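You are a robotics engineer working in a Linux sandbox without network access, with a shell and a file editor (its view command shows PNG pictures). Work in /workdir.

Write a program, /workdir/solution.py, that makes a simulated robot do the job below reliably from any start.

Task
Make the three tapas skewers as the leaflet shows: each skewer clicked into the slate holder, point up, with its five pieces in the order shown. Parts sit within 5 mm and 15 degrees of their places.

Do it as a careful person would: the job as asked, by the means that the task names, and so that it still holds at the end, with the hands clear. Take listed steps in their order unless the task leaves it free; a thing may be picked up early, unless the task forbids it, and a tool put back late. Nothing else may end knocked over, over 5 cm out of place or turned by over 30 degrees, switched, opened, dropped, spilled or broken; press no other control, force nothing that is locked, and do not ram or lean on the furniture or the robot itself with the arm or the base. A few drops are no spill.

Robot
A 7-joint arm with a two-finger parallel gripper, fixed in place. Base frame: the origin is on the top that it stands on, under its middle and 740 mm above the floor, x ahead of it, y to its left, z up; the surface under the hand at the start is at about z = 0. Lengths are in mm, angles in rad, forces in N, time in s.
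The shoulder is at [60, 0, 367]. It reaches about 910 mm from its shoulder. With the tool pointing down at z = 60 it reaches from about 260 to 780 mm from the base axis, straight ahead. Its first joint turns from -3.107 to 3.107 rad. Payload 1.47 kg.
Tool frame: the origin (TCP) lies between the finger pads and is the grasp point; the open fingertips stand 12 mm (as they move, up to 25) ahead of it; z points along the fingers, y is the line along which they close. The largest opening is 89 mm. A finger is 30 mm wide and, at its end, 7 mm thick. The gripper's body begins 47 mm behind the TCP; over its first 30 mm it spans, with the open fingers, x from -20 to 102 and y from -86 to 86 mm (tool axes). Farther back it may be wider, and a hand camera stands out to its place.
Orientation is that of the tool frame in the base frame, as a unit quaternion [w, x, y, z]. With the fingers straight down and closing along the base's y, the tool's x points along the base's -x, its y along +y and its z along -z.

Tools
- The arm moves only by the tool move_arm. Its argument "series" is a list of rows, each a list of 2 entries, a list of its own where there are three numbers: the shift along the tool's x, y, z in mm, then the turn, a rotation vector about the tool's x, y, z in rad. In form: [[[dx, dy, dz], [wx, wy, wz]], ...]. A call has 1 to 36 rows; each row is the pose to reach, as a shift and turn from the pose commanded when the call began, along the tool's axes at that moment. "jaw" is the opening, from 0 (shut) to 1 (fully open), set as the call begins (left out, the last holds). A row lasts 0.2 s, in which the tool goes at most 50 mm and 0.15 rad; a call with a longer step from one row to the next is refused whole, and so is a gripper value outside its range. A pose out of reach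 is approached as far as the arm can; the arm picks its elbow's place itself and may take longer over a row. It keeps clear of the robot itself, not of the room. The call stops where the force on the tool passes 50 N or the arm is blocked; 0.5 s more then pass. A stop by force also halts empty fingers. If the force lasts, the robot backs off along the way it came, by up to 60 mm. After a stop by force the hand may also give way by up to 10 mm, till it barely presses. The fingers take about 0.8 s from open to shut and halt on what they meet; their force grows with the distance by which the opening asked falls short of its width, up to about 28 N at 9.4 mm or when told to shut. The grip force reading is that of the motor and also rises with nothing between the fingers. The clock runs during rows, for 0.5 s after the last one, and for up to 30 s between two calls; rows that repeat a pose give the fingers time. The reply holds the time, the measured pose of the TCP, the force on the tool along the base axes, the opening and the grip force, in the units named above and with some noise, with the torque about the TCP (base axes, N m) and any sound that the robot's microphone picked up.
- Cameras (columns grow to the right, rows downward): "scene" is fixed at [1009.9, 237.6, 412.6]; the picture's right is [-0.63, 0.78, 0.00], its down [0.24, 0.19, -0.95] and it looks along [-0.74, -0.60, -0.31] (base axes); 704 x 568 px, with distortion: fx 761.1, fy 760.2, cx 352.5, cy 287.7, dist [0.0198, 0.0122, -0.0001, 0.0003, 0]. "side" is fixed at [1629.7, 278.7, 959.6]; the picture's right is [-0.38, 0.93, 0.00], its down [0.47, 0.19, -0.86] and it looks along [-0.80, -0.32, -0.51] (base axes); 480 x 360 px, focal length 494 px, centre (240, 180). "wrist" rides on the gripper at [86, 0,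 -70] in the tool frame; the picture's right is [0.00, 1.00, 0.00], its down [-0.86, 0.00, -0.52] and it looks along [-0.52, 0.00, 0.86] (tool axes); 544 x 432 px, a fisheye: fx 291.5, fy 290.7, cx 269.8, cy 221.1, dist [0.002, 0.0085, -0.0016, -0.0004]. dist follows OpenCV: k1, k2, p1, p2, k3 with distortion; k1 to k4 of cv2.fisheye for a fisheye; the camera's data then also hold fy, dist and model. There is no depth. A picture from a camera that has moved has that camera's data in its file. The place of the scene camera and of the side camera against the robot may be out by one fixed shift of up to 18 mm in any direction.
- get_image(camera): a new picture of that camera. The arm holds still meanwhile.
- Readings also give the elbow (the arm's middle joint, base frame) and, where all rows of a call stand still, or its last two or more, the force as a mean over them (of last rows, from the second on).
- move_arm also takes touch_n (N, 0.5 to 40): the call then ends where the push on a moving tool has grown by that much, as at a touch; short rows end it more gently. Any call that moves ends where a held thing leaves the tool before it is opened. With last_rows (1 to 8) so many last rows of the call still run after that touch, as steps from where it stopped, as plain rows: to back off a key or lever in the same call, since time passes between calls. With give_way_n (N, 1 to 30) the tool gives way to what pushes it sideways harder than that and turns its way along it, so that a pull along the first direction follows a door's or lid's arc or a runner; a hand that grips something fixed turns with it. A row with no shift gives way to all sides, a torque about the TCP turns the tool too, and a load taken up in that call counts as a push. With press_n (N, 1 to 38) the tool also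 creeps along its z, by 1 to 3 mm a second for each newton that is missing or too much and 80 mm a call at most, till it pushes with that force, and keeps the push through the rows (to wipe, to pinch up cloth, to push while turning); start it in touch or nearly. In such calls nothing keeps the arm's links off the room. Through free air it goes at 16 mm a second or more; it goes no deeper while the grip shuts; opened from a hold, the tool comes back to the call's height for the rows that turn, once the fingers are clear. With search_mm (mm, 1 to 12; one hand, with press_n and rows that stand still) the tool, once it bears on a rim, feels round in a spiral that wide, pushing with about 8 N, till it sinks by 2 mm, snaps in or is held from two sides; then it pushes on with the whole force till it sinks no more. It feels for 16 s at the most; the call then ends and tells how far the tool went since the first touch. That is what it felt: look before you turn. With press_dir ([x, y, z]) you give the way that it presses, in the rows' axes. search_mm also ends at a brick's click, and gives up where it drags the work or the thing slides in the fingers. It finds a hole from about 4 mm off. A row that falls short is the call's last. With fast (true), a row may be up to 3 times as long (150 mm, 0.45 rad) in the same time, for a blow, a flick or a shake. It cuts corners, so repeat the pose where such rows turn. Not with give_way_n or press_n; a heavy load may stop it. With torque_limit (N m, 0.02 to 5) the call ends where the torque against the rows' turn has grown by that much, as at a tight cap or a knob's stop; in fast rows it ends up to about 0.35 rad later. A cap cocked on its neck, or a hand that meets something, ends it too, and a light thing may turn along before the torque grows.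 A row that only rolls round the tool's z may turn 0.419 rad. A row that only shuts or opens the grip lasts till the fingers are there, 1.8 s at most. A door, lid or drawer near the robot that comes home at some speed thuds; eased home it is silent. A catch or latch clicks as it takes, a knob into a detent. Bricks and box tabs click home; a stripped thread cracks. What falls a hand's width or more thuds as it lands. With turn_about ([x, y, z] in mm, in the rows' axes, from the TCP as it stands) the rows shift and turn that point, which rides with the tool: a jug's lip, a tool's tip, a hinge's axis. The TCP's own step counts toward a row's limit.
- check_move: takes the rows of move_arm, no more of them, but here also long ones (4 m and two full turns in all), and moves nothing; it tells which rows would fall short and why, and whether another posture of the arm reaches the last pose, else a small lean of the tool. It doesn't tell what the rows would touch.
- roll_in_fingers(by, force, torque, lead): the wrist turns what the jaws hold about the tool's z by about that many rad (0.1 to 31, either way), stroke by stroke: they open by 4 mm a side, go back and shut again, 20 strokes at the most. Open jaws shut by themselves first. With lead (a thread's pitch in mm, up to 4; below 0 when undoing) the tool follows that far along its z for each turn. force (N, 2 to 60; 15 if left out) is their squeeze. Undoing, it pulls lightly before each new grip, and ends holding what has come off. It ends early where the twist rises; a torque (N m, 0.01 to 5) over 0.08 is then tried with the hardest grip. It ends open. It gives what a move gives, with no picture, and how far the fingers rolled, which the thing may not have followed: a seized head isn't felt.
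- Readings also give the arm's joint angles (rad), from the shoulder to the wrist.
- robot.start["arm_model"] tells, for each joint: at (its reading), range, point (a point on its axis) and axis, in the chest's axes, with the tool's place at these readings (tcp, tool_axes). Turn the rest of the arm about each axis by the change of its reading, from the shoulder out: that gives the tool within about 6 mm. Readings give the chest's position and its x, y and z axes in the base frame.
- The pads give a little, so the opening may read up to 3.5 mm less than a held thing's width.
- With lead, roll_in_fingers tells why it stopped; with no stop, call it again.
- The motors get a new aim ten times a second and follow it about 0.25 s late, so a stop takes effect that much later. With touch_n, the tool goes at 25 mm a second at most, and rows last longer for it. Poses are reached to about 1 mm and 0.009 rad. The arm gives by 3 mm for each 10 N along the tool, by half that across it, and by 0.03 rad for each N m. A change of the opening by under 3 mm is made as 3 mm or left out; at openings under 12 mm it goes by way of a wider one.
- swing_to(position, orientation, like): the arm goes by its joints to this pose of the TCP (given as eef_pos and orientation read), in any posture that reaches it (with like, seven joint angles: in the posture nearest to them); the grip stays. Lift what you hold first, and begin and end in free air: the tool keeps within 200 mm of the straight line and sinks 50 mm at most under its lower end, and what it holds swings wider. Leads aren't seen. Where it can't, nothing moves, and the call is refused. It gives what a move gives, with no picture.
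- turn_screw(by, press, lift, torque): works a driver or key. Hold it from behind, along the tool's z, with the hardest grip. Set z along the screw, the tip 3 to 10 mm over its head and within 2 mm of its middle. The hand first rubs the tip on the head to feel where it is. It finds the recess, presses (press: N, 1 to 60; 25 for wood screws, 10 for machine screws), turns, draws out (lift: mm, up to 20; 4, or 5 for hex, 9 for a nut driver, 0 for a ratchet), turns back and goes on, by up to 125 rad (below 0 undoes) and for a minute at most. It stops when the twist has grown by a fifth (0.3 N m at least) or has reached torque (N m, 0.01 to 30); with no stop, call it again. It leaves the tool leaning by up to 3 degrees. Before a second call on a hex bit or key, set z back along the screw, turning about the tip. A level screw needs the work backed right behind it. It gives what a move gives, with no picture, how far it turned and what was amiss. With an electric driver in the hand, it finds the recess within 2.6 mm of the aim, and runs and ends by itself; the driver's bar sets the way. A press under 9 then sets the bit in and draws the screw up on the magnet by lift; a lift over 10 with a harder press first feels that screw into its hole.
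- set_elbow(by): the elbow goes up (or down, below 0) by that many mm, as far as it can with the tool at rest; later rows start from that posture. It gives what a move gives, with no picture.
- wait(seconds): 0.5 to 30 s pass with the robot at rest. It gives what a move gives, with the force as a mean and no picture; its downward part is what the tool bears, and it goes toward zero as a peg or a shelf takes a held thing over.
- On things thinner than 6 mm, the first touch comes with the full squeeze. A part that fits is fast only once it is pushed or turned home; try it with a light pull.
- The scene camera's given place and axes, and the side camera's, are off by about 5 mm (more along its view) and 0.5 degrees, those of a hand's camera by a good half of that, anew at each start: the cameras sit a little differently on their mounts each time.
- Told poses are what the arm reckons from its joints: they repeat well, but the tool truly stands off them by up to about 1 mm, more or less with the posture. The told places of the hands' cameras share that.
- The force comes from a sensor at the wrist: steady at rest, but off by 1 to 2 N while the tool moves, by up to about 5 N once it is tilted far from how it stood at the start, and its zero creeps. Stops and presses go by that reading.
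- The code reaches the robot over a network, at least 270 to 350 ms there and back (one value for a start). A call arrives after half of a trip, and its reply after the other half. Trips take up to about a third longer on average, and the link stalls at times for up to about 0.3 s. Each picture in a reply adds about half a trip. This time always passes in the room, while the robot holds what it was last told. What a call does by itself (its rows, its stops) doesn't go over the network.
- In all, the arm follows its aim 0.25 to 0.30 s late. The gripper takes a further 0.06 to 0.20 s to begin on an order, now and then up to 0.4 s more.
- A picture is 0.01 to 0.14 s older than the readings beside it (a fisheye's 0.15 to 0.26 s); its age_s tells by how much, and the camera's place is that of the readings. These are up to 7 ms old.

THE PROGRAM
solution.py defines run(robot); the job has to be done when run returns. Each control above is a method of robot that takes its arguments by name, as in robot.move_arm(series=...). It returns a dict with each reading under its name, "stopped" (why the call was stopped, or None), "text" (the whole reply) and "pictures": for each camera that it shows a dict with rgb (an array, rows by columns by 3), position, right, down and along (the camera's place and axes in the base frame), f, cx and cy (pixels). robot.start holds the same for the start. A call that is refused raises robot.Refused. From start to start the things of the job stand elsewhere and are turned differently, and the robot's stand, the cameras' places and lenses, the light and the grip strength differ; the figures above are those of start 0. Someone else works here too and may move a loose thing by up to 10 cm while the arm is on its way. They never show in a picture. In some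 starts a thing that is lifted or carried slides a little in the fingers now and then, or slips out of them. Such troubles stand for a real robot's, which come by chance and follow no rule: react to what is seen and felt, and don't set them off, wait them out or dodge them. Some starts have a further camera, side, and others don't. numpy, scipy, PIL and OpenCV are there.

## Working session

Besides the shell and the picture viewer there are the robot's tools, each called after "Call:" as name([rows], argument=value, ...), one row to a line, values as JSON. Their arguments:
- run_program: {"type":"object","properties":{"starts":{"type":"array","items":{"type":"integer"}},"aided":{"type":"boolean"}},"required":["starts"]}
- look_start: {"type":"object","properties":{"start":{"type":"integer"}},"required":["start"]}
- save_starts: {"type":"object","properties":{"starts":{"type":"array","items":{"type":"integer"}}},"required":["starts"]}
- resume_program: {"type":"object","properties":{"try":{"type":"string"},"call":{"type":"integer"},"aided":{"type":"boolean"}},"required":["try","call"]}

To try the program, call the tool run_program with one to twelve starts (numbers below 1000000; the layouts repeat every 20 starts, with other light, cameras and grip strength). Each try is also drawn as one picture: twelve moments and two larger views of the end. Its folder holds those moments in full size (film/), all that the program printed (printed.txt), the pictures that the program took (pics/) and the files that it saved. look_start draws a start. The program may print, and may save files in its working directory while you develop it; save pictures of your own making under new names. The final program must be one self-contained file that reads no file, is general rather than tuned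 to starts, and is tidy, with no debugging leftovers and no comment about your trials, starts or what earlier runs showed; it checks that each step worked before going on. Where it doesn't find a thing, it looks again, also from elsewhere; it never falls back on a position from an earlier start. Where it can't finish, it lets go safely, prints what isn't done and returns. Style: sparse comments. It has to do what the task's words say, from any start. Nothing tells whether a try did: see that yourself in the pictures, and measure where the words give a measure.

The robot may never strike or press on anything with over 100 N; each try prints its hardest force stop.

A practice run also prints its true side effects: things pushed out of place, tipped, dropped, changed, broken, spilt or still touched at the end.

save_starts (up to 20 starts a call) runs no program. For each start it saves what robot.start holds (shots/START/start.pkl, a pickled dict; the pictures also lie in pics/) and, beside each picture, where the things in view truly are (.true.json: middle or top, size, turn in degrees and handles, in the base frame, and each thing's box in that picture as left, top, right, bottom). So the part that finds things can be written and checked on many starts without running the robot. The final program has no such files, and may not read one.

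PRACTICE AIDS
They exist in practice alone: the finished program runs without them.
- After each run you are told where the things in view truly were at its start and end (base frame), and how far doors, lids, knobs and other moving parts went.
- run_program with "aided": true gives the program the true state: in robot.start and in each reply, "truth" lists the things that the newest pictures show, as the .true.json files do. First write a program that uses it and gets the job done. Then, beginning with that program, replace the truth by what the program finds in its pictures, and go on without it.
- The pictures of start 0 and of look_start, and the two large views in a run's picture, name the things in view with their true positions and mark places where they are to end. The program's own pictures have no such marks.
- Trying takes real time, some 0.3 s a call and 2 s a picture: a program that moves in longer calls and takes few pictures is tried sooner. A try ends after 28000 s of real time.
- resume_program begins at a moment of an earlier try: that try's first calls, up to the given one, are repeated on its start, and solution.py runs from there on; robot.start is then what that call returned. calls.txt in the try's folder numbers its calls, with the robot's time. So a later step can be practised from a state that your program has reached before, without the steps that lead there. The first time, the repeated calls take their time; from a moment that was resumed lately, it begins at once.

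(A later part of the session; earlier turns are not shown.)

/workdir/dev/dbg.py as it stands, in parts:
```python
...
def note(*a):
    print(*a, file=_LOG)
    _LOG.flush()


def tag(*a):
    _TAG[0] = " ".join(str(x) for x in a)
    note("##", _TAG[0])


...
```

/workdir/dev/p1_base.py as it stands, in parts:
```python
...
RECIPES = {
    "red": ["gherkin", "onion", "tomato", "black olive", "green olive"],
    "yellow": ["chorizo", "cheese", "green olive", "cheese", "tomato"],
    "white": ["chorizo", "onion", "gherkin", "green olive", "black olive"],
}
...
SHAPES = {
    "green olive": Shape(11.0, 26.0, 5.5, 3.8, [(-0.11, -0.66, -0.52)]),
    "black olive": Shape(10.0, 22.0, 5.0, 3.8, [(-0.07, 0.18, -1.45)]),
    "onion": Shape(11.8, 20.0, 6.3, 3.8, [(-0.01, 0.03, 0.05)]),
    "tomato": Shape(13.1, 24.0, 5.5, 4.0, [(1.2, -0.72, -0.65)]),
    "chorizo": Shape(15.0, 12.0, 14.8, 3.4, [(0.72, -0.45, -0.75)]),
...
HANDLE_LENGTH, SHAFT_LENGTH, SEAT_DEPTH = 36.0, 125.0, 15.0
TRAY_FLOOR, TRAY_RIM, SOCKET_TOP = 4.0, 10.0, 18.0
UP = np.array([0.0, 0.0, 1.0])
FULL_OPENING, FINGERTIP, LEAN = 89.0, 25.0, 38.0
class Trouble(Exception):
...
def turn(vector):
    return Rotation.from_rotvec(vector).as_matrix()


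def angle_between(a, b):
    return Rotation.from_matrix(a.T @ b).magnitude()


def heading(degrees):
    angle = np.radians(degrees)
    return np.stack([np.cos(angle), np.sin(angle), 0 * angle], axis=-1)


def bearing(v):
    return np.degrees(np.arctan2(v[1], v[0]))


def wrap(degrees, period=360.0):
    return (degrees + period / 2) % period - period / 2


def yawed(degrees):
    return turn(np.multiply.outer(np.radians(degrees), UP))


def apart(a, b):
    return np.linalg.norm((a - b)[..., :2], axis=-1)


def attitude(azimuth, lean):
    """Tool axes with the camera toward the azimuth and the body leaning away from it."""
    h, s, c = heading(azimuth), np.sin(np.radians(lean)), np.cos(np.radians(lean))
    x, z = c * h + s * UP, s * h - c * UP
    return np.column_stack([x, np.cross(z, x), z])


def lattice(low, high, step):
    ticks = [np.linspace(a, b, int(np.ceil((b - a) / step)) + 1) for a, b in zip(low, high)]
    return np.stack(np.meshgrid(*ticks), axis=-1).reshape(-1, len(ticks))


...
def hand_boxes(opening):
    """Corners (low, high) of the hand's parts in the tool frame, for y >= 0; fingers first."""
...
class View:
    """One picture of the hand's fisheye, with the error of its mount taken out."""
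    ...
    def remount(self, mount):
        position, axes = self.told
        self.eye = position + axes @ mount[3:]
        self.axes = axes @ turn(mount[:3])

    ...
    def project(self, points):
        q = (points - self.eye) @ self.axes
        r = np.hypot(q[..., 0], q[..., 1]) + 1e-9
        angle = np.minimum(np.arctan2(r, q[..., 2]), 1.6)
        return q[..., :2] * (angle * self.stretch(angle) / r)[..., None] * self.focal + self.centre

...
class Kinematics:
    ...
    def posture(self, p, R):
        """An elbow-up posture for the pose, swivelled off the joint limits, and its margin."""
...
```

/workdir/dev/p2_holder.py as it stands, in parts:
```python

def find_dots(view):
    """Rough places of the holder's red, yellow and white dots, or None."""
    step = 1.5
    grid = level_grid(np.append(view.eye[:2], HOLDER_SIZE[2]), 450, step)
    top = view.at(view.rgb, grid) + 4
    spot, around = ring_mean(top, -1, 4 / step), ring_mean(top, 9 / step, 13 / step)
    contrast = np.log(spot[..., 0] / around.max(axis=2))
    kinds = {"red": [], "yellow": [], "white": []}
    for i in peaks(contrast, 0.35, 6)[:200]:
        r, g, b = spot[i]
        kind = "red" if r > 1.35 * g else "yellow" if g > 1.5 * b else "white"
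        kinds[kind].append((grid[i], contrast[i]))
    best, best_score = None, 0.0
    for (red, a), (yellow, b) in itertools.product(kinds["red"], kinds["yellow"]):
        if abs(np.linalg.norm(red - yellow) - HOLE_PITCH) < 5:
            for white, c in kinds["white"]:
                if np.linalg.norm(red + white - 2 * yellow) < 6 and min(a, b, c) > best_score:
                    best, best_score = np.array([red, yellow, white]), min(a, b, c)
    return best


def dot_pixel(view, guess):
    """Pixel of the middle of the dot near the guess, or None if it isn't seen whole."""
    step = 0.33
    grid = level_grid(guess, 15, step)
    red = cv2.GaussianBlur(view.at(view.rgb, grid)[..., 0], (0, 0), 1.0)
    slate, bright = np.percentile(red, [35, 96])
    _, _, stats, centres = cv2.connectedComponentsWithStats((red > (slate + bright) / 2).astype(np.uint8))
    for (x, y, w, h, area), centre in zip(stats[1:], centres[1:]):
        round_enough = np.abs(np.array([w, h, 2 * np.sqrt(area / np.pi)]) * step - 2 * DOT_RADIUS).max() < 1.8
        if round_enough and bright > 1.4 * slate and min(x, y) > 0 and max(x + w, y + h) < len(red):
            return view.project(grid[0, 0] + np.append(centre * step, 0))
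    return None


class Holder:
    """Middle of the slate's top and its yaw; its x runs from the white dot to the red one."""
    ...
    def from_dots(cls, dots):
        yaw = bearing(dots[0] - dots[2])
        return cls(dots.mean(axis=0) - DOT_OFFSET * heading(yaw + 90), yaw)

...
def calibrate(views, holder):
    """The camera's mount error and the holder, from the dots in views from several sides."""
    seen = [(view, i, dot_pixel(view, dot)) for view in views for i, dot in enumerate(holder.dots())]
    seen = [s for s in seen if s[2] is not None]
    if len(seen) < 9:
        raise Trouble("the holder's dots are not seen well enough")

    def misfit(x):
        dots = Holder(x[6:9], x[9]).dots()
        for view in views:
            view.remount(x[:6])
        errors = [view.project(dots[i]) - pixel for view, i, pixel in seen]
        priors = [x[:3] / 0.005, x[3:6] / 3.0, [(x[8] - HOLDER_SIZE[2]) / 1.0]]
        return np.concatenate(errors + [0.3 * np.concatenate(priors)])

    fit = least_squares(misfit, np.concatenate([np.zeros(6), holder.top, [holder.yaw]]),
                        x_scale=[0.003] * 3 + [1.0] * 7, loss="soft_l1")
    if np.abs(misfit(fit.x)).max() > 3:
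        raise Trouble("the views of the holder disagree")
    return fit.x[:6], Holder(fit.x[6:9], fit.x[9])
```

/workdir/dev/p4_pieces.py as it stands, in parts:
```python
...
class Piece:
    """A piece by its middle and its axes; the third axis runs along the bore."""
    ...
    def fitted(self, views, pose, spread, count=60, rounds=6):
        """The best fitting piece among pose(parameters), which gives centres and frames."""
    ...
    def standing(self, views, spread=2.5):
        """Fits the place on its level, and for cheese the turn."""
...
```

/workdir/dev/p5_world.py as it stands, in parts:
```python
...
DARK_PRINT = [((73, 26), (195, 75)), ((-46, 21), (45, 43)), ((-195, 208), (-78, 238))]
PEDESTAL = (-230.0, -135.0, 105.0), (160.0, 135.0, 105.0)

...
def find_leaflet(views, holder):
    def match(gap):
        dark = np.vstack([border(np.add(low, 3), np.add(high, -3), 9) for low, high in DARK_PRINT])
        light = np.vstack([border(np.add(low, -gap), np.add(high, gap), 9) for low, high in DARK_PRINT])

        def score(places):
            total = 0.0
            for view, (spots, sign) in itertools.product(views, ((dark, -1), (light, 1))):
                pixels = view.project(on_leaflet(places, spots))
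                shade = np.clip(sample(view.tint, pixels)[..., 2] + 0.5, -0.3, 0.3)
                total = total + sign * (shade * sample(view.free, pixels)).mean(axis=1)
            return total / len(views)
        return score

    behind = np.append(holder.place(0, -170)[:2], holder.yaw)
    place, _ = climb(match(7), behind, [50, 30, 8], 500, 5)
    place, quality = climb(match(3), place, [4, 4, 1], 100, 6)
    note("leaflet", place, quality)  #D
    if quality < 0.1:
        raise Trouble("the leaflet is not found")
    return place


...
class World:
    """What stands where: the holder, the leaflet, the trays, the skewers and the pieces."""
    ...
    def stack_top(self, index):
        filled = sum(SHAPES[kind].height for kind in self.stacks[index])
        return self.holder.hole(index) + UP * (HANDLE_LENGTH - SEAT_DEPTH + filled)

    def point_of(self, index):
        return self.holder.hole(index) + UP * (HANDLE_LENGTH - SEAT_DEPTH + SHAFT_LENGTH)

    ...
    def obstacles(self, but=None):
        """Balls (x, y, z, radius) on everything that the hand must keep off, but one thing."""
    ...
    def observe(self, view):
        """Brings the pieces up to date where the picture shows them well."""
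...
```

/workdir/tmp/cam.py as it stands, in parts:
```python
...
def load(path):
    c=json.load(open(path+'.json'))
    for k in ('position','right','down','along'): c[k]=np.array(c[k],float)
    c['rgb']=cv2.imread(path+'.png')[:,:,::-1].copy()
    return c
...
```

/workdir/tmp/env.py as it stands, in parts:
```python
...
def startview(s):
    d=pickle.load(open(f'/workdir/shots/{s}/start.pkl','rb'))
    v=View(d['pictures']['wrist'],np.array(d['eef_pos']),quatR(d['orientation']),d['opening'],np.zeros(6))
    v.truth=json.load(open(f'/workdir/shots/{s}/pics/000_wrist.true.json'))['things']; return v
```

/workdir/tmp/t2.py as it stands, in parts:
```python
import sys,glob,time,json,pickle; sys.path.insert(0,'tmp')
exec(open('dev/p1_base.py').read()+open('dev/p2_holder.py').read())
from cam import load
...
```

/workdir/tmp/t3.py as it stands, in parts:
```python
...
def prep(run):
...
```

View /workdir/tmp/a.png

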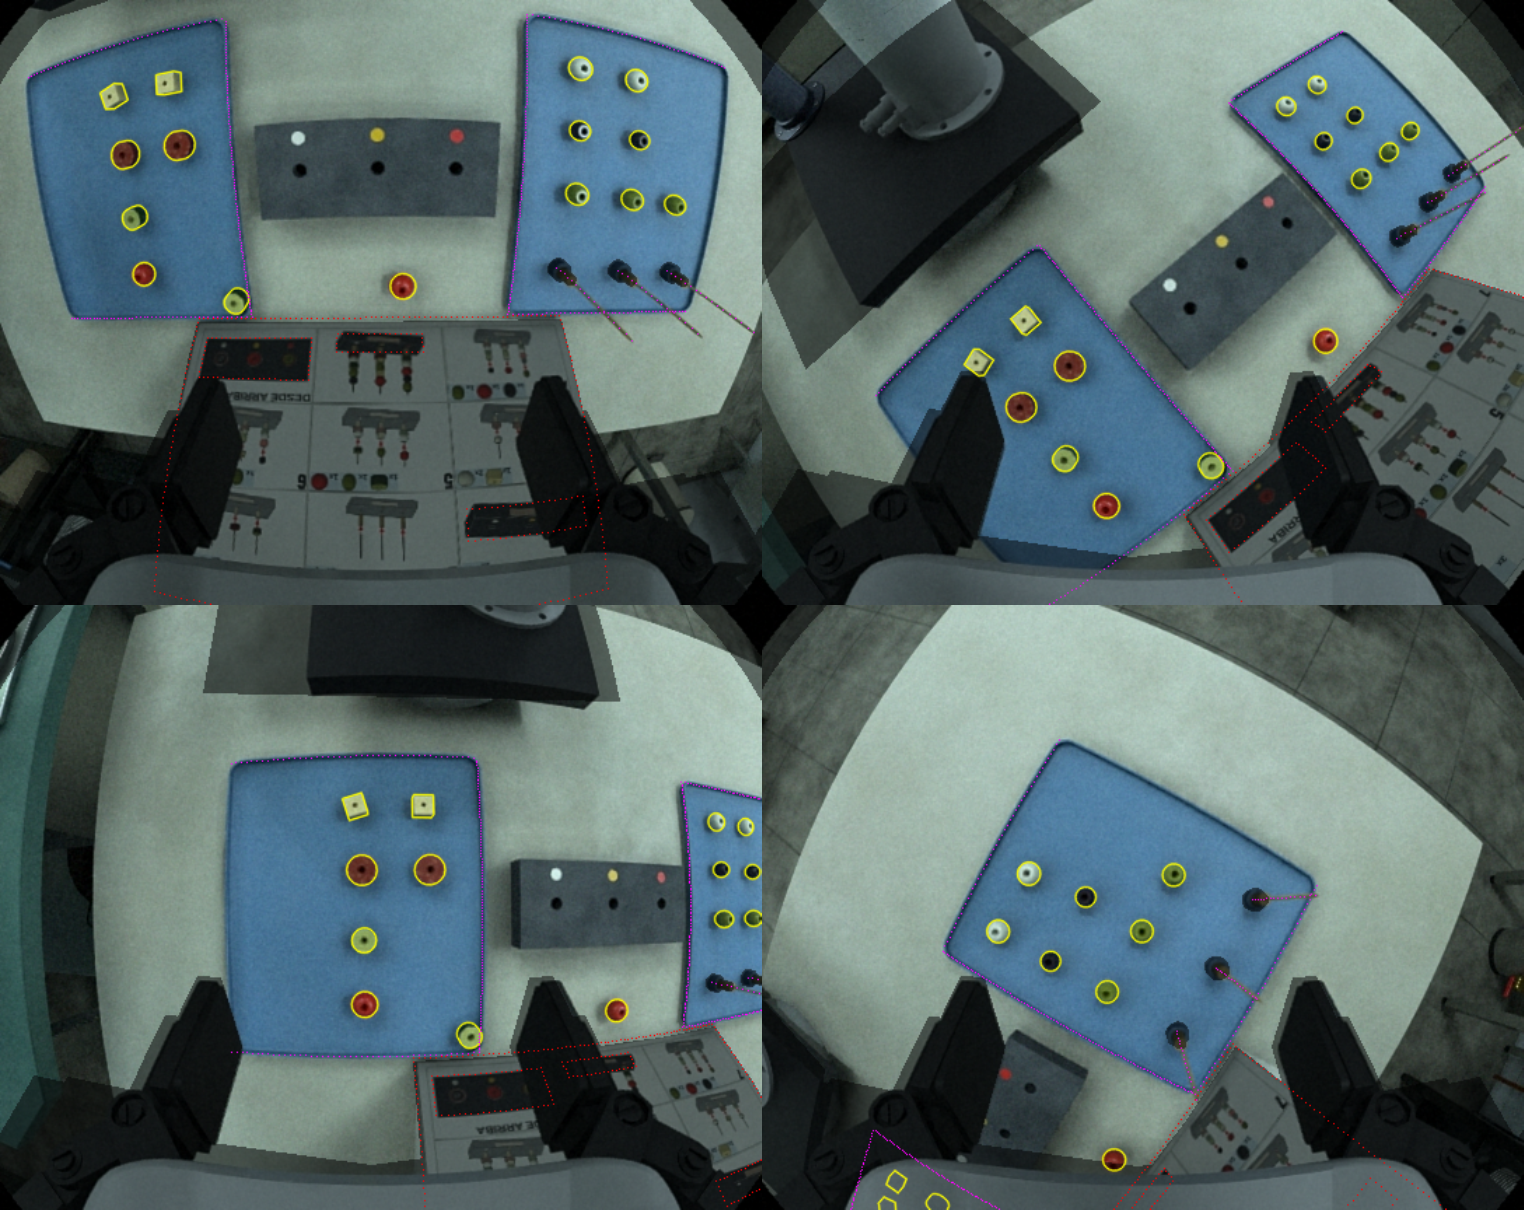

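```bash
cd /workdir && python - <<'E'
s=open('dev/p5_world.py').read()
s=s.replace("PEDESTAL = (-230.0, -135.0, 105.0), (160.0, 135.0, 105.0)","PEDESTAL = (-135.0, -132.0, 105.0), (155.0, 132.0, 105.0)")
s=s.replace("    if quality < 0.1:","    if quality < 0.07:")
open('dev/p5_world.py','w').write(s)
s=open('dev/p1_base.py').read()
s=s.replace("[(-0.07, 0.18, -1.45)]","[(-0.09, 0.22, -1.7), (-0.1, 0.25, -1.1)]")
open('dev/p1_base.py','w').write(s)
E
cat > dev/p3_arm.py <<'E'


class Pose:
    """The hand by its pinch point (level with the pads' lowest corner), azimuth and lean."""

    def __init__(self, point, azimuth, lean=LEAN):
        self.point, self.azimuth, self.lean = np.array(point, float), azimuth, lean
        self.R = attitude(azimuth, lean)
        x = -13 * np.clip(lean / LEAN, -1, 1)
        self.p = self.point - self.R @ [x, 0, FINGERTIP] + UP * (15 - abs(x)) * abs(self.R[2, 0])

    def at(self, z):
        return Pose([*self.point[:2], z], self.azimuth, self.lean)

    def shifted(self, by):
        return Pose(self.point + by, self.azimuth, self.lean)

    def toward(self, goal, step):
        by, azimuth, lean = goal.point - self.point, goal.azimuth - self.azimuth, goal.lean - self.lean
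        n = int(np.ceil(max(np.linalg.norm(by) / step, np.hypot(azimuth, lean) / 7.0, 1e-6)))
        return [Pose(self.point + by * t, self.azimuth + azimuth * t, self.lean + lean * t)
                for t in np.arange(1, n + 1) / n]


def clearance(poses, opening, cloud):
    """Least gap between the hand and the obstacles; at the fingers a gap counts threefold."""
    boxes = hand_boxes(opening)
    middle, half, weight = boxes.mean(axis=1), np.diff(boxes, axis=1)[:, 0] / 2, np.ones(len(boxes))
    weight[:2] = 3
    least = 50.0
    for pose in poses:
        local = (cloud[:, :3] - pose.p) @ pose.R
        local[:, 1] = np.abs(local[:, 1])
        near = (local[:, 1] < 125) & (np.abs(local[:, 0] - 28) < 125) & (local[:, 2] < 55)
        gaps = np.linalg.norm(np.maximum(np.abs(local[near, None] - middle) - half, 0), axis=2) - cloud[near, 3:]
        lowest = pose.p[2] + middle @ pose.R[2] - half @ np.abs(pose.R[2])
        least = min(least, (gaps * weight).min(initial=least), lowest[2:].min() - TRAY_FLOOR)
        if least <= 0:
            break
    return least


class Arm:
    def __init__(self, robot):
        self.robot, self.model, self.pose = robot, Kinematics(robot.start), None
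        self.mount, self.white = np.zeros(6), None
        self.read(robot.start)
        self.aim = self.p, self.R

    def read(self, reply):
        self.p, self.R = np.array(reply["eef_pos"]), Rotation.from_quat(np.roll(reply["orientation"], -1)).as_matrix()
        self.force, self.opening, self.squeeze = np.array(reply["wrist_force"]), reply["opening"], reply["grasp_force"]
        self.stopped, self.text = reply["stopped"] or "", reply["text"]

    def rows(self, frames):
        p, R = self.aim
        return [[(R.T @ (to - p)).tolist(), Rotation.from_matrix(R.T @ axes).as_rotvec().tolist()]
                for to, axes in frames]

    def follow(self, frames, width=None, **options):
        """Runs the frames; the aim is mostly kept by dead reckoning, which is steadier than the readings."""
        if width is not None:
            options["jaw"] = float(np.clip(width / FULL_OPENING, 0, 1))
        for i in range(0, len(frames), 36):
            part = frames[i:i + 36]
            self.read(self.robot.move_arm(series=self.rows(part), **options))
            p, R = part[-1]
            off = max(np.linalg.norm(self.p - p), 130 * angle_between(self.R, R))
            if self.stopped or off > 4:
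                self.aim = self.p, self.R
                return False
            gain = 0.2 if off < 1.2 else 0.6
            self.aim = p + gain * (self.p - p), R @ turn(gain * Rotation.from_matrix(R.T @ self.R).as_rotvec())
        return True

    def go(self, *goals, step=40.0, **options):
        poses = [self.pose]
        for goal in goals:
            poses += poses[-1].toward(goal, step)
        arrived = self.follow([(pose.p, pose.R) for pose in poses[1:] + poses[-1:]], **options)
        near = min(poses, key=lambda pose: np.linalg.norm(pose.p - self.p) + 200 * angle_between(pose.R, self.R))
        self.pose = poses[-1] if arrived else near.shifted(self.p - near.p)
        return arrived

    def rise(self, z, **options):
        """Straight up from wherever the tool is."""
        n = int(np.ceil(max(z - self.p[2], 1) / 40))
        p, R = self.aim
        return self.follow([(p + UP * max(z - p[2], 0) * k / n, R) for k in range(1, n + 1)], **options)

    def grip(self, width):
        self.follow([self.aim] * 2, width)

    def press(self, force, rows, **options):
        """Pushes straight down."""
        self.read(self.robot.move_arm(series=self.rows([self.aim] * rows), press_n=force,
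                                      press_dir=(-self.aim[1][2]).tolist(), **options))
        self.aim, self.pose = (self.p, self.R), self.pose.shifted(self.p - self.pose.p)

    def swing(self, pose):
        q, _ = self.model.posture(pose.p, pose.R)
        orientation = np.roll(Rotation.from_matrix(pose.R).as_quat(), 1)
        self.read(self.robot.swing_to(position=pose.p.tolist(), orientation=orientation.tolist(), like=q.tolist()))
        arrived = not self.stopped and np.linalg.norm(self.p - pose.p) < 4
        self.aim, self.pose = ((pose.p, pose.R), pose) if arrived else ((self.p, self.R), None)
        return arrived

    def ease(self, *poses):
        return min(self.model.posture(pose.p, pose.R)[1] for pose in poses)

    def facing(self, point):
        return bearing(point - self.model.foot)

    def unwound(self, point, azimuth):
        """The azimuth, counted so that the wrist need not pass its stop."""
        middle = self.facing(point) + 40
        return middle + wrap(azimuth - middle)

    def look(self):
        picture = self.robot.get_image(camera="wrist")["pictures"]["wrist"]
        return View(picture, self.p, self.R, self.opening, self.mount, self.white)
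E
cat > dev/p6_job.py <<'E'


CRUISE, OVERHEAD = 200.0, 330.0
GENTLE_GRIP = 3.8, 6.5
Grasp = namedtuple("Grasp", "pose opening lift merit")


class Cook:
    def __init__(self, robot):
        self.arm, self.world, self.held = Arm(robot), None, None
        self.grips = {kind: 2 * shape.radius - 2.4 for kind, shape in SHAPES.items()}

    # Looking

    def find_holder(self):
        arm = self.arm
        arm.rise(OVERHEAD + 25, width=FULL_OPENING)
        start = arm.facing(arm.p)
        for facing in start + np.array([0, -40, 40, -80, 80, -120, 120]):
            tag("search", facing)  #D
            pose = Pose(arm.model.foot + 420 * heading(facing) + OVERHEAD * UP, facing + 120, 10)
            if abs(facing) < 135 and arm.swing(pose):
                dots = find_dots(arm.look())
                if dots is not None:
                    return Holder.from_dots(dots)
        raise Trouble("the holder is not found")

    def outlook(self, holder, x, y, z, swivel, lean):
        point = holder.place(x, y, z)
        return Pose(point, self.arm.unwound(point, holder.yaw + 90 + swivel), lean)

    def survey(self):
        arm, holder, views = self.arm, self.find_holder(), []
        for place in ((0, -40, 260, 0, 5), (-240, -30, 250, -50, 20), (-130, -20, 230, -40, 38), (0, 0, 185, 0, 38),
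                      (60, 20, 200, -80, 20), (280, 0, 190, -70, 15), (200, -40, 200, -30, 38)):
            tag("survey", place[:2])  #D
            if not arm.go(self.outlook(holder, *place)):
                raise Trouble("the arm is held up while looking round")
            views.append(arm.look())
        arm.mount, holder = calibrate(views, holder)
        table = holder.top + lattice((-90, 65, -32), (90, 100, -32), 8) @ yawed(holder.yaw).T
        arm.white = np.median(np.vstack([view.at(view.rgb, table)[view.at(view.free, table) > 0.99] for view in views]), axis=0)
        for view in views:
            view.remount(arm.mount)
            view.white = arm.white
        note("cal", arm.mount * [1e3, 1e3, 1e3, 1, 1, 1], holder.top, round(holder.yaw, 2), arm.white)  #D
        self.world = World(views, holder)
        note("world", len(self.world.skewers), [(p.kind, p.centre.round().tolist()) for p in self.world.pieces])  #D

    def look_round(self):
        for place in ((0, -50, 190, -30, 15), (-260, -30, 190, -60, 20), (270, 0, 190, -60, 20), (0, 90, 190, -40, 30)):
            tag("round", place[:2])  #D
            self.travel(self.outlook(self.world.holder, *place), FULL_OPENING)
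            self.world.observe(self.arm.look())

    def drift(self, view):
        """How far the holder shows off its known place; a holder that was moved is found anew."""
        holder = self.world.holder
        seen = [(dot, dot_place(view, dot)) for dot in holder.dots()]
        shifts = [place - dot for dot, place in seen if place is not None]
        note("drift", np.array(shifts)[:, :2].tolist() if 0 else np.round(shifts, 1).tolist())  #D
        if len(shifts) < 2 or np.linalg.norm(shifts, axis=1).max() > 3.5:
            dots = find_dots(view)
            if dots is None:
                raise Trouble("the holder is out of sight")
            self.world.holder = Holder.from_dots(dots + UP * self.world.table)
            return None
        return np.mean(shifts, axis=0)

    # Moving

    def travel(self, goal, width=None, height=CRUISE):
        """Up, across and down; by way of a swing overhead where the straight way is awkward."""
        arm, cloud = self.arm, self.world.obstacles()
        for z in np.arange(height, OVERHEAD, 30.0) if arm.pose else ():
            up, over = arm.pose.at(max(z, arm.pose.point[2])), goal.at(max(z, goal.point[2]))
            across = [up] + up.toward(over, 20)
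            if clearance(across, max(arm.opening, width or 0), cloud) > 10 and arm.ease(*across[::4]) > 0.02:
                if width is not None and arm.pose.point[2] < CRUISE - 15:
                    self.must(arm.go(up))
                if arm.go(up, over, goal, width=width):
                    return
                self.must(not arm.stopped)
                break
        note("swinging")  #D
        self.must(arm.rise(OVERHEAD + 25) or not arm.stopped)
        self.must(arm.swing(goal.at(OVERHEAD)))
        self.must(arm.go(goal, width=width))

    def must(self, arrived):
        if not arrived:
            raise Trouble(self.arm.stopped or "a pose is out of reach")

    def best_grasp(self, foot, width, azimuths, leans, lifts, cloud, slacks=(16, 8)):
        """The roomiest way down to a thing on this foot that the arm can do with ease."""
        arm, options = self.arm, []
        cloud = cloud[apart(cloud[:, :3], foot) < 420]
        for azimuth, lean, lift, slack in itertools.product(azimuths, leans, lifts, slacks):
            pose = Pose(foot + lift * UP, arm.unwound(foot, azimuth), lean)
            way = [pose.shifted(h * UP) for h in (0, 10, 22, 36, 55, 80, 105, 135, 165, 200)]
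            gap = clearance(way, width + slack, cloud)
            if gap > 4:
                gap = min(gap, clearance(way[:1], width, cloud))
                swivel = abs(pose.azimuth - arm.unwound(foot, self.world.holder.yaw + 90))
                merit = min(gap, 14) - 0.02 * swivel - 0.5 * (lift - lifts[0]) + 0.3 * (slack - slacks[0]) - 0.05 * abs(lean - LEAN)
                options += [Grasp(pose, width + slack, lift, merit)] * int(gap > 4)
        best, eases = None, {}
        for grasp in sorted(options, key=lambda grasp: -grasp.merit):
            if best and grasp.merit < best.merit:
                break
            key = grasp.pose.azimuth, grasp.pose.lean
            if key not in eases:
                eases[key] = arm.ease(grasp.pose, grasp.pose.at(CRUISE))
            merit = grasp.merit - 30 * max(0.35 - eases[key], 0)
            if eases[key] > 0.03 and (not best or merit > best.merit):
                best = grasp._replace(merit=merit)
        return best

    # Skewers

    def take_skewer(self):
        arm, world = self.arm, self.world
        plans = [(self.best_grasp(foot + UP * (world.table + HANDLE_LENGTH), 3, range(0, 360, 10), [LEAN], [1.5],
                                  world.obstacles(but=foot), slacks=(22,)), foot) for foot in world.skewers]
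        plans = [plan for plan in plans if plan[0]]
        if not plans:
            raise Trouble("no skewer stands within reach")
        grasp, foot = max(plans, key=lambda plan: plan[0].merit)
        note("skewer grasp", grasp.pose.point, grasp.pose.azimuth, grasp.merit)  #D
        self.travel(grasp.pose.shifted(55 * UP), grasp.opening)
        handle = Piece("handle", grasp.pose.point - UP * (grasp.lift + HANDLE_LENGTH / 2)).standing([arm.look()], 1.0)
        note("handle", handle.centre - foot, handle.outline, handle.mouth, handle.off_colour)  #D
        self.must(arm.go(grasp.pose.shifted(10 * UP)))
        self.must(arm.go(grasp.pose, step=4, touch_n=3))
        arm.grip(0)
        world.skewers = [other for other in world.skewers if other is not foot]
        self.held = "skewer"
        self.must(arm.go(grasp.pose.shifted(25 * UP), step=10))

    def set_skewer(self, index):
        arm, world = self.arm, self.world
        tag("skewer", index)  #D
        self.take_skewer()
        hole = world.holder.hole(index)
        above = Pose(hole + UP * (HANDLE_LENGTH + 25), arm.unwound(hole, world.holder.yaw + 90))
        self.travel(above, height=CRUISE + HANDLE_LENGTH)
        drift = self.drift(arm.look())
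        above = above.shifted(0.8 * drift)
        self.must(arm.go(above.shifted(-19 * UP)))
        arm.go(above.at(hole[2] + HANDLE_LENGTH - SEAT_DEPTH - 3), step=2.5, touch_n=5)
        note("touch at", arm.pose.point - hole)  #D
        clicked = "snap" in arm.text
        for force in (14, 24, 32, 38):
            if not clicked:
                arm.press(force, 5)
                clicked = "snap" in arm.text
                note("pressed", arm.pose.point - hole)  #D
        arm.press(2, 4)
        note("eased", arm.pose.point - hole)  #D
        arm.grip(25)
        self.held = None
        world.stacks[index] = []
        self.must(arm.go(above.at(CRUISE)))
        if not clicked:
            raise Trouble("the skewer did not click in")

    # Pieces

    def plan(self, piece, leans):
        shape = piece.shape
        highest = shape.height - 7 if shape.end > 0.9 * shape.radius else shape.height / 2 - 4
        azimuths = bearing(piece.frame[:, 0]) + np.arange(0, 360, 90) if piece.kind == "cheese" else range(0, 360, 10)
        return self.best_grasp(piece.centre - UP * shape.height / 2, 2 * shape.radius, azimuths, leans,
                               [2.5, highest], self.world.obstacles(but=piece.centre))

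    def choose(self, kind):
        """The handiest piece of a kind, and how to take it."""
        for attempt in range(2):
            for leans in ([LEAN], [25, 12, 0, -15]):
                plans = [(self.plan(piece, leans), piece) for piece in self.world.pieces if piece.kind == kind]
                plans = [plan for plan in plans if plan[0]]
                if plans:
                    return max(plans, key=lambda plan: plan[0].merit)
            if not attempt:
                self.look_round()
        raise Trouble(f"no {kind} is found within reach")

    def squeeze(self, kind):
        """Closes just firmly enough; the right opening for the kind is remembered."""
        arm, (light, firm) = self.arm, GENTLE_GRIP
        for attempt in range(4):
            arm.grip(self.grips[kind])
            if light <= arm.squeeze <= firm:
                return True
            self.grips[kind] += np.clip((arm.squeeze - (light + firm) / 2) / 3, -1.5, 1.5)
            if arm.squeeze > firm:
                return True
            arm.grip(arm.opening + 5)
        self.grips[kind] = 2 * SHAPES[kind].radius - 2.4
        return False

    def take(self, kind):
        arm, world = self.arm, self.world
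        for _ in range(5):
            grasp, piece = self.choose(kind)
            note("grasp", piece.centre, round(grasp.pose.azimuth), grasp.pose.lean, grasp.opening, grasp.lift, round(grasp.merit, 1))  #D
            tag("look", kind)  #D
            self.travel(grasp.pose.shifted(45 * UP), grasp.opening)
            view = arm.look()
            world.observe(view)
            seen = Piece(kind, piece.centre, piece.frame).standing([view], 1.5)
            note("seen", seen.centre, np.round([seen.merit, seen.outline, seen.mouth, seen.off_colour], 2).tolist())  #D
            world.pieces = [other for other in world.pieces if apart(other.centre, piece.centre) > 5]
            if seen.merit > 0.35 and apart(seen.centre, piece.centre) < 5:
                break
        else:
            raise Trouble(f"the {kind} is not where it was seen")
        pose = grasp.pose.shifted((seen.centre - piece.centre) * [1, 1, 0])
        if kind == "cheese":
            pose = Pose(pose.point, pose.azimuth + wrap(bearing(seen.frame[:, 0]) - pose.azimuth, 90), pose.lean)
        self.must(arm.go(pose.shifted(30 * UP)))
        self.must(arm.go(pose, step=5, touch_n=3))
        if not self.squeeze(kind):
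            raise Trouble(f"the {kind} is not felt between the fingers")
        self.held = kind
        return grasp._replace(pose=pose)

    def free_spot(self, kind, lean, lift):
        world, cloud = self.world, self.world.obstacles()
        spots = np.vstack([middle + lattice([*(45 - half), 0], [*(half - 45), 0], 30) @ yawed(yaw).T
                           for middle, half, yaw in world.trays]) + UP * (world.table + TRAY_FLOOR)
        for spot in spots[np.argsort(apart(spots, world.holder.place(0, 80)))]:
            if (apart(cloud[:, :3], spot) - cloud[:, 3]).min() > 32:
                ways = [self.best_grasp(spot, 2 * SHAPES[kind].radius, range(0, 360, 20), [angle], [lift], cloud, (16,))
                        for angle in (lean, LEAN)]
                if all(way and way.merit > 5 for way in ways):
                    return ways[0]
        raise Trouble("there is no free spot on the trays")

    def move_aside(self, kind, grasp):
        """Sets the held piece down where the leaning hand can take it."""
        arm, way = self.arm, self.free_spot(kind, grasp.pose.lean, grasp.lift)
        tag("aside", kind)  #D
        self.travel(way.pose.shifted(8 * UP))
        arm.go(way.pose, step=2, touch_n=2)
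        arm.grip(way.opening)
        self.held = None
        self.world.pieces.append(Piece(kind, way.pose.point + UP * (SHAPES[kind].height / 2 - way.lift), yawed(way.pose.azimuth)))

    def in_hand(self, view, kind, lift):
        pose = self.arm.pose
        centre, axes = pose.point + self.arm.p - pose.p + UP * (SHAPES[kind].height / 2 - lift), yawed(pose.azimuth)

        def place(tries):
            return centre + tries[:, :3] @ axes.T, axes @ turn(np.outer(tries[:, 3], [0, 1, 0]))

        piece = Piece(kind, centre, axes).fitted([view], place, [2.5, 0.6, 1.0, 0.1], 200, 8)
        note("in hand", (piece.centre - centre) @ axes, "tilt", round(np.degrees((piece.frame[:, 2] @ axes)[0]), 1), np.round([piece.merit, piece.outline, piece.mouth, piece.off_colour], 2).tolist())  #D
        return piece

    def thread(self, index, kind):
        arm, world, shape = self.arm, self.world, SHAPES[kind]
        grasp = self.take(kind)
        if grasp.pose.lean != LEAN:
            self.move_aside(kind, grasp)
            grasp = self.take(kind)
        tag("hover", kind, index)  #D
        point = world.point_of(index)
        hover = Pose(point + UP * (grasp.lift + 12), arm.unwound(point, world.holder.yaw + 90))
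        self.travel(hover)
        view = arm.look()
        drift, piece = self.drift(view), self.in_hand(view, kind, grasp.lift)
        mouth = piece.centre - piece.frame[:, 2] * shape.height / 4
        aligned = hover.shifted((point + 0.7 * drift - mouth + arm.p - hover.p) * [1, 1, 0])
        self.must(arm.go(aligned.shifted(-6 * UP)))
        arm.go(aligned.at(world.stack_top(index)[2] + grasp.lift + 2), step=5, touch_n=2.5)
        note("down", arm.pose.point - world.stack_top(index) - grasp.lift * UP)  #D
        arm.grip(2 * shape.radius + 10)
        self.held = None
        self.must(arm.go(aligned.at(CRUISE - 10)))
        tag("check", kind, index)  #D
        view = arm.look()
        top = Piece(kind, world.stack_top(index) + UP * shape.height / 2, yawed(world.holder.yaw)).standing([view], 1.0)
        note("on skewer", top.centre - point, round(bearing(top.frame[:, 0])), np.round([top.merit, top.outline, top.mouth, top.off_colour], 2).tolist())  #D
        world.stacks[index].append(kind)

    def work(self):
        self.survey()
        for index in range(len(RECIPES)):
            self.set_skewer(index)
        for layer in zip(*RECIPES.values()):
            for index, kind in enumerate(layer):
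                self.thread(index, kind)
        self.look_round()


def run(robot):
    cook = Cook(robot)
    try:
        cook.work()
    except Trouble as trouble:
        print("Not done:", trouble)
E
python - <<'E'
s=open('/workdir/dev/p2_holder.py').read()
s=s.replace('''def dot_pixel(view, guess):
    """Pixel of the middle of the dot near the guess, or None if it isn't seen whole."""''','''def dot_place(view, guess):
    """The middle of the dot near the guess, or None if it isn't seen whole."""''')
s=s.replace("return view.project(grid[0, 0] + np.append(centre * step, 0))","return grid[0, 0] + np.append(centre * step, 0)")
s=s.replace('''    seen = [(view, i, dot_pixel(view, dot)) for view in views for i, dot in enumerate(holder.dots())]
    seen = [s for s in seen if s[2] is not None]
''','''    seen = [(view, i, dot_place(view, dot)) for view in views for i, dot in enumerate(holder.dots())]
    seen = [(view, i, view.project(place)) for view, i, place in seen if place is not None]
''')
s=s.replace('''                if np.linalg.norm(red + white - 2 * yellow) < 6 and min(a, b, c) > best_score:
                    best, best_score = np.array([red, yellow, white]), min(a, b, c)
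''','''                dots = np.array([red, yellow, white])
                if np.linalg.norm(red + white - 2 * yellow) < 6 and min(a, b, c) > best_score and on_slate(view, dots):
                    best, best_score = dots, min(a, b, c)
''')
s=s.replace('''

def find_dots(view):''','''

def on_slate(view, dots):
    """Whether the holder that goes with the dots would be dark nearly all over."""
    holder = Holder.from_dots(dots)
    top = holder.top + lattice((-100, -36, 0), (100, 18, 0), 10) @ yawed(holder.yaw).T
    return np.percentile(view.at(view.rgb, top)[:, 1], 75) < 0.7 * view.at(view.rgb, dots[2])[1]


def find_dots(view):''')
open('/workdir/dev/p2_holder.py','w').write(s)
E
cat > build.sh <<'E'
#!/bin/bash
# build.sh dev|final [extra]
cd /workdir
if [ "$1" = final ]; then cat dev/p[0-9]_*.py | grep -v '#D$' > solution.py
else cat dev/p[0-9]_*.py $2 dev/dbg.py > solution.py; fi
python -m pyflakes solution.py 2>/dev/null; python -c "import ast;ast.parse(open('solution.py').read())"; wc -l solution.py
E
chmod +x build.sh; ./build.sh dev
cat > tmp/t5.py <<'E'
__name__='x'; exec(open('tmp/t3.py').read())
for s in range(20):
    d=find_dots(startview(s)); print(s,None if d is None else Holder.from_dots(d).top[:2],end='; ')
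print()
for run in sys.argv[1:]:
    V,h=prep(run); W=World(V,h)
    class R: start=pickle.load(open(f"shots/{int(run.split('start')[1])%20}/start.pkl",'rb'))
    c=Cook(R); c.world=W
    for foot in W.skewers:
        g=c.best_grasp(foot + UP * (W.table + HANDLE_LENGTH), 3, range(0, 360, 10), [LEAN], [1.5], W.obstacles(but=foot), slacks=(22,))
        print('skewer',foot,g and (g.pose.azimuth,g.merit))
    W.skewers=[]; W.stacks={i:[] for i in range(3)}
    for p in W.pieces:
        t=time.time(); g=c.plan(p,[LEAN]) or c.plan(p,[25,12,0,-15])
        print(p.kind,(p.centre-h.top)[:2].round(),g and (round(g.pose.azimuth),g.pose.lean,g.opening,g.lift,round(g.merit,1)),round(time.time()-t,1))
    for i in range(3):
        W.stacks={k:(['chorizo'] if k!=i else []) for k in range(3)}
        for op in (25,40):
            print(i,op,[round(clearance([Pose(W.holder.hole(i)+UP*z,90)],op,W.obstacles(but=W.holder.hole(i))),1) for z in (22,40,80,120,160)],round(c.arm.ease(Pose(W.holder.hole(i)+UP*22,90)),2))
E
python tmp/t5.py 007_start3 007_start9
```

```text
1100 solution.py
0 None; 1 None; 2 [ 270.57 -284.4 ]; 3 [ 324.8 -330.1]; 4 [ 269.6 -279.1]; 5 [ 274.8 -281.4]; 6 [ 276.3 -283.4]; 7 None; 8 None; 9 None; 10 [ 175.5 -279.2]; 11 None; 12 None; 13 None; 14 [ 271.7 -278.5]; 15 None; 16 None; 17 [ 320.98 -281.5 ]; 18 [ 273.88 -281.9 ]; 19 None; 
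skewer [ 520.25 -434.09    4.  ] (np.float64(39.99999999999999), np.float64(13.000223397393674))
skewer [ 599.5  -433.59    4.  ] (np.float64(-99.99999999999997), np.float64(10.200223397393675))
skewer [ 679.75 -433.84    4.  ] (np.float64(-80.00000000000003), np.float64(10.600223397393673))
green olive [270. -20.] (70, 38.0, 38.0, 2.5, np.float64(13.6)) 0.2
green olive [334. -20.] (40, 38.0, 38.0, 2.5, np.float64(13.0)) 0.2
green olive [ 105. -128.] (-120, 38.0, 38.0, 2.5, np.float64(9.8)) 0.2
onion [196. 108.] (90, 38.0, 39.6, 2.5, np.float64(14.0)) 0.2
onion [264. 108.] (90, 38.0, 39.6, 2.5, np.float64(14.0)) 0.2
black olive [198.  45.] (90, 38.0, 36.0, 2.5, np.float64(14.0)) 0.2
black olive [271.  45.] (90, 38.0, 36.0, 2.5, np.float64(14.0)) 0.2
tomato [-265. -100.] (70, 38.0, 42.2, 2.5, np.float64(13.6)) 0.2
chorizo [-198.   35.] (100, 38.0, 46.0, 2.5, np.float64(13.8)) 0.2
tomato [-213. -111.] (10, 38.0, 42.2, 2.5, np.float64(12.4)) 0.2
chorizo [-266.   35.] (30, 38.0, 46.0, 2.5, np.float64(12.8)) 0.3
gherkin [-264.  -35.] (90, 38.0, 40.0, 2.5, np.float64(14.0)) 0.2
gherkin [-178.  -40.] (90, 38.0, 40.0, 2.5, np.float64(14.0)) 0.2
cheese [-204.  100.] (-179, 38.0, 36.0, 2.5, np.float64(8.6)) 0.0
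cheese [-272.  100.] (17, 38.0, 36.0, 2.5, np.float64(12.5)) 0.0
0 25 [np.float64(13.2), np.float64(13.2), np.float64(13.2), np.float64(34.3), 50.0] 0.4
0 40 [np.float64(11.2), np.float64(11.3), np.float64(11.3), np.float64(29.7), 50.0] 0.4
1 25 [np.float64(13.2), np.float64(13.2), np.float64(13.2), np.float64(34.3), 50.0] 0.4
1 40 [np.float64(11.2), np.float64(11.3), np.float64(11.3), np.float64(29.7), 50.0] 0.4
2 25 [np.float64(13.2), np.float64(13.2), np.float64(13.2), np.float64(34.3), 50.0] 0.4
2 40 [np.float64(11.2), np.float64(11.3), np.float64(11.3), np.float64(29.7), 50.0] 0.4
skewer [ 370.18 -435.26    4.  ] (np.float64(40.0), np.float64(13.000416644497449))
skewer [ 449.93 -435.26    4.  ] (np.float64(-110.0), np.float64(6.6053981163422275))
skewer [ 529.68 -435.01    4.  ] (np.float64(-99.99999999999997), np.float64(10.200416644497448))
green olive [270. -20.] (90, 38.0, 38.0, 2.5, np.float64(14.0)) 0.2
green olive [200. -20.] (90, 38.0, 38.0, 2.5, np.float64(14.0)) 0.2
green olive [334. -20.] (90, 38.0, 38.0, 2.5, np.float64(14.0)) 0.2
onion [264. 108.] (90, 38.0, 39.6, 2.5, np.float64(14.0)) 0.2
onion [197. 108.] (90, 38.0, 39.6, 2.5, np.float64(14.0)) 0.2
black olive [198.  45.] (90, 38.0, 36.0, 2.5, np.float64(14.0)) 0.2
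black olive [272.  45.] (90, 38.0, 36.0, 2.5, np.float64(14.0)) 0.2
tomato [-264. -100.] (80, 38.0, 42.2, 2.5, np.float64(13.8)) 0.2
chorizo [-265.   35.] (10, 38.0, 46.0, 2.5, np.float64(12.4)) 0.3
chorizo [-197.   35.] (20, 38.0, 46.0, 2.5, np.float64(12.6)) 0.3
tomato [  24. -123.] (-150, 38.0, 42.2, 2.5, np.float64(9.2)) 0.2
gherkin [-264.  -35.] (50, 38.0, 40.0, 2.5, np.float64(12.8)) 0.2
gherkin [-156. -137.] (-30, 38.0, 40.0, 9.0, np.float64(4.8)) 0.1
cheese [-272.  100.] (17, 38.0, 36.0, 2.5, np.float64(8.8)) 0.0
cheese [-203.  100.] (0, 38.0, 36.0, 2.5, np.float64(9.0)) 0.0
0 25 [np.float64(13.2), np.float64(13.3), np.float64(13.2), np.float64(34.3), 50.0] 0.4
0 40 [np.float64(11.2), np.float64(11.3), np.float64(11.3), np.float64(29.7), 50.0] 0.4
1 25 [np.float64(13.1), np.float64(13.2), np.float64(13.2), np.float64(34.3), 50.0] 0.4
1 40 [np.float64(11.2), np.float64(11.3), np.float64(11.3), np.float64(29.7), 50.0] 0.4
2 25 [np.float64(13.1), np.float64(13.2), np.float64(13.2), np.float64(34.3), 50.0] 0.4
2 40 [np.float64(11.2), np.float64(11.3), np.float64(11.3), np.float64(29.7), 50.0] 0.4
```

```bash
cd /workdir && python - <<'E'
s=open('dev/p6_job.py').read()
s=s.replace("merit = min(gap, 14) - 0.02 * swivel","merit = min(gap, 14) - 0.02 * swivel - 3 * (pose.azimuth < arm.facing(foot))")
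open('dev/p6_job.py','w').write(s)
E
./build.sh dev
```

```text
1100 solution.py
```

Call:
run_program(starts=[0], aided=true)

```text
start 0: the program ran to its end; ended at 176 s after 85 calls; force stops 0; side effects: none; picture: runs/008_start0/film.png
truly, at the start (base frame, mm): slate skewer holder middle [275.0, -280.0, 16.0], turned 180.0 degrees; gherkin chunk middle [148.0, -392.0, 8.0], turned 160.0 degrees; pearl onion middle [471.0, -172.0, 14.0], turned 180.0 degrees; cherry tomato middle [63.0, -345.0, 16.0], turned 139.0 degrees; black olive middle [473.0, -235.0, 15.0], turned 180.0 degrees; green olive middle [269.0, -397.0, 13.0], turned 99.0 degrees; chorizo slice middle [77.0, -245.0, 10.0], turned 180.0 degrees; cheese cube middle [71.0, -180.0, 12.0], turned 180.0 degrees; green olive middle [545.0, -300.0, 17.0], turned -163.0 degrees; cheese cube middle [3.0, -180.0, 12.0], turned -163.0 degrees; cherry tomato middle [10.0, -380.0, 16.0], turned -163.0 degrees; chorizo slice middle [9.0, -245.0, 10.0], turned -163.0 degrees; pearl onion middle [539.0, -172.0, 14.0], turned -163.0 degrees; gherkin chunk middle [11.0, -315.0, 12.0], turned -163.0 degrees; green olive middle [609.0, -300.0, 17.0], turned -146.0 degrees; black olive middle [547.0, -235.0, 15.0], turned -163.0 degrees
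truly, at the end (base frame, mm): slate skewer holder middle [275.0, -280.0, 16.0], turned -180.0 degrees; gherkin chunk middle [148.0, -392.0, 8.0], turned 160.0 degrees; pearl onion middle [471.0, -172.0, 14.0], turned 180.0 degrees; cherry tomato middle [63.0, -345.0, 16.0], turned 139.0 degrees; black olive middle [473.0, -235.0, 15.0], turned 180.0 degrees; green olive middle [269.0, -397.0, 13.0], turned 99.0 degrees; chorizo slice middle [77.0, -245.0, 10.0], turned -173.0 degrees; cheese cube middle [71.0, -180.0, 12.0], turned 180.0 degrees; green olive middle [545.0, -300.0, 17.0], turned -163.0 degrees; cheese cube middle [3.0, -180.0, 12.0], turned -163.0 degrees; cherry tomato middle [10.0, -380.0, 16.0], turned -163.0 degrees; chorizo slice middle [9.0, -245.0, 10.0], turned -163.0 degrees; pearl onion middle [539.0, -172.0, 14.0], turned -163.0 degrees; gherkin chunk middle [345.0, -279.0, 62.0], turned -81.0 degrees; green olive middle [609.0, -300.0, 17.0], turned -146.0 degrees; black olive middle [547.0, -235.0, 15.0], turned -163.0 degrees
Not done: the chorizo is not felt between the fingers
```

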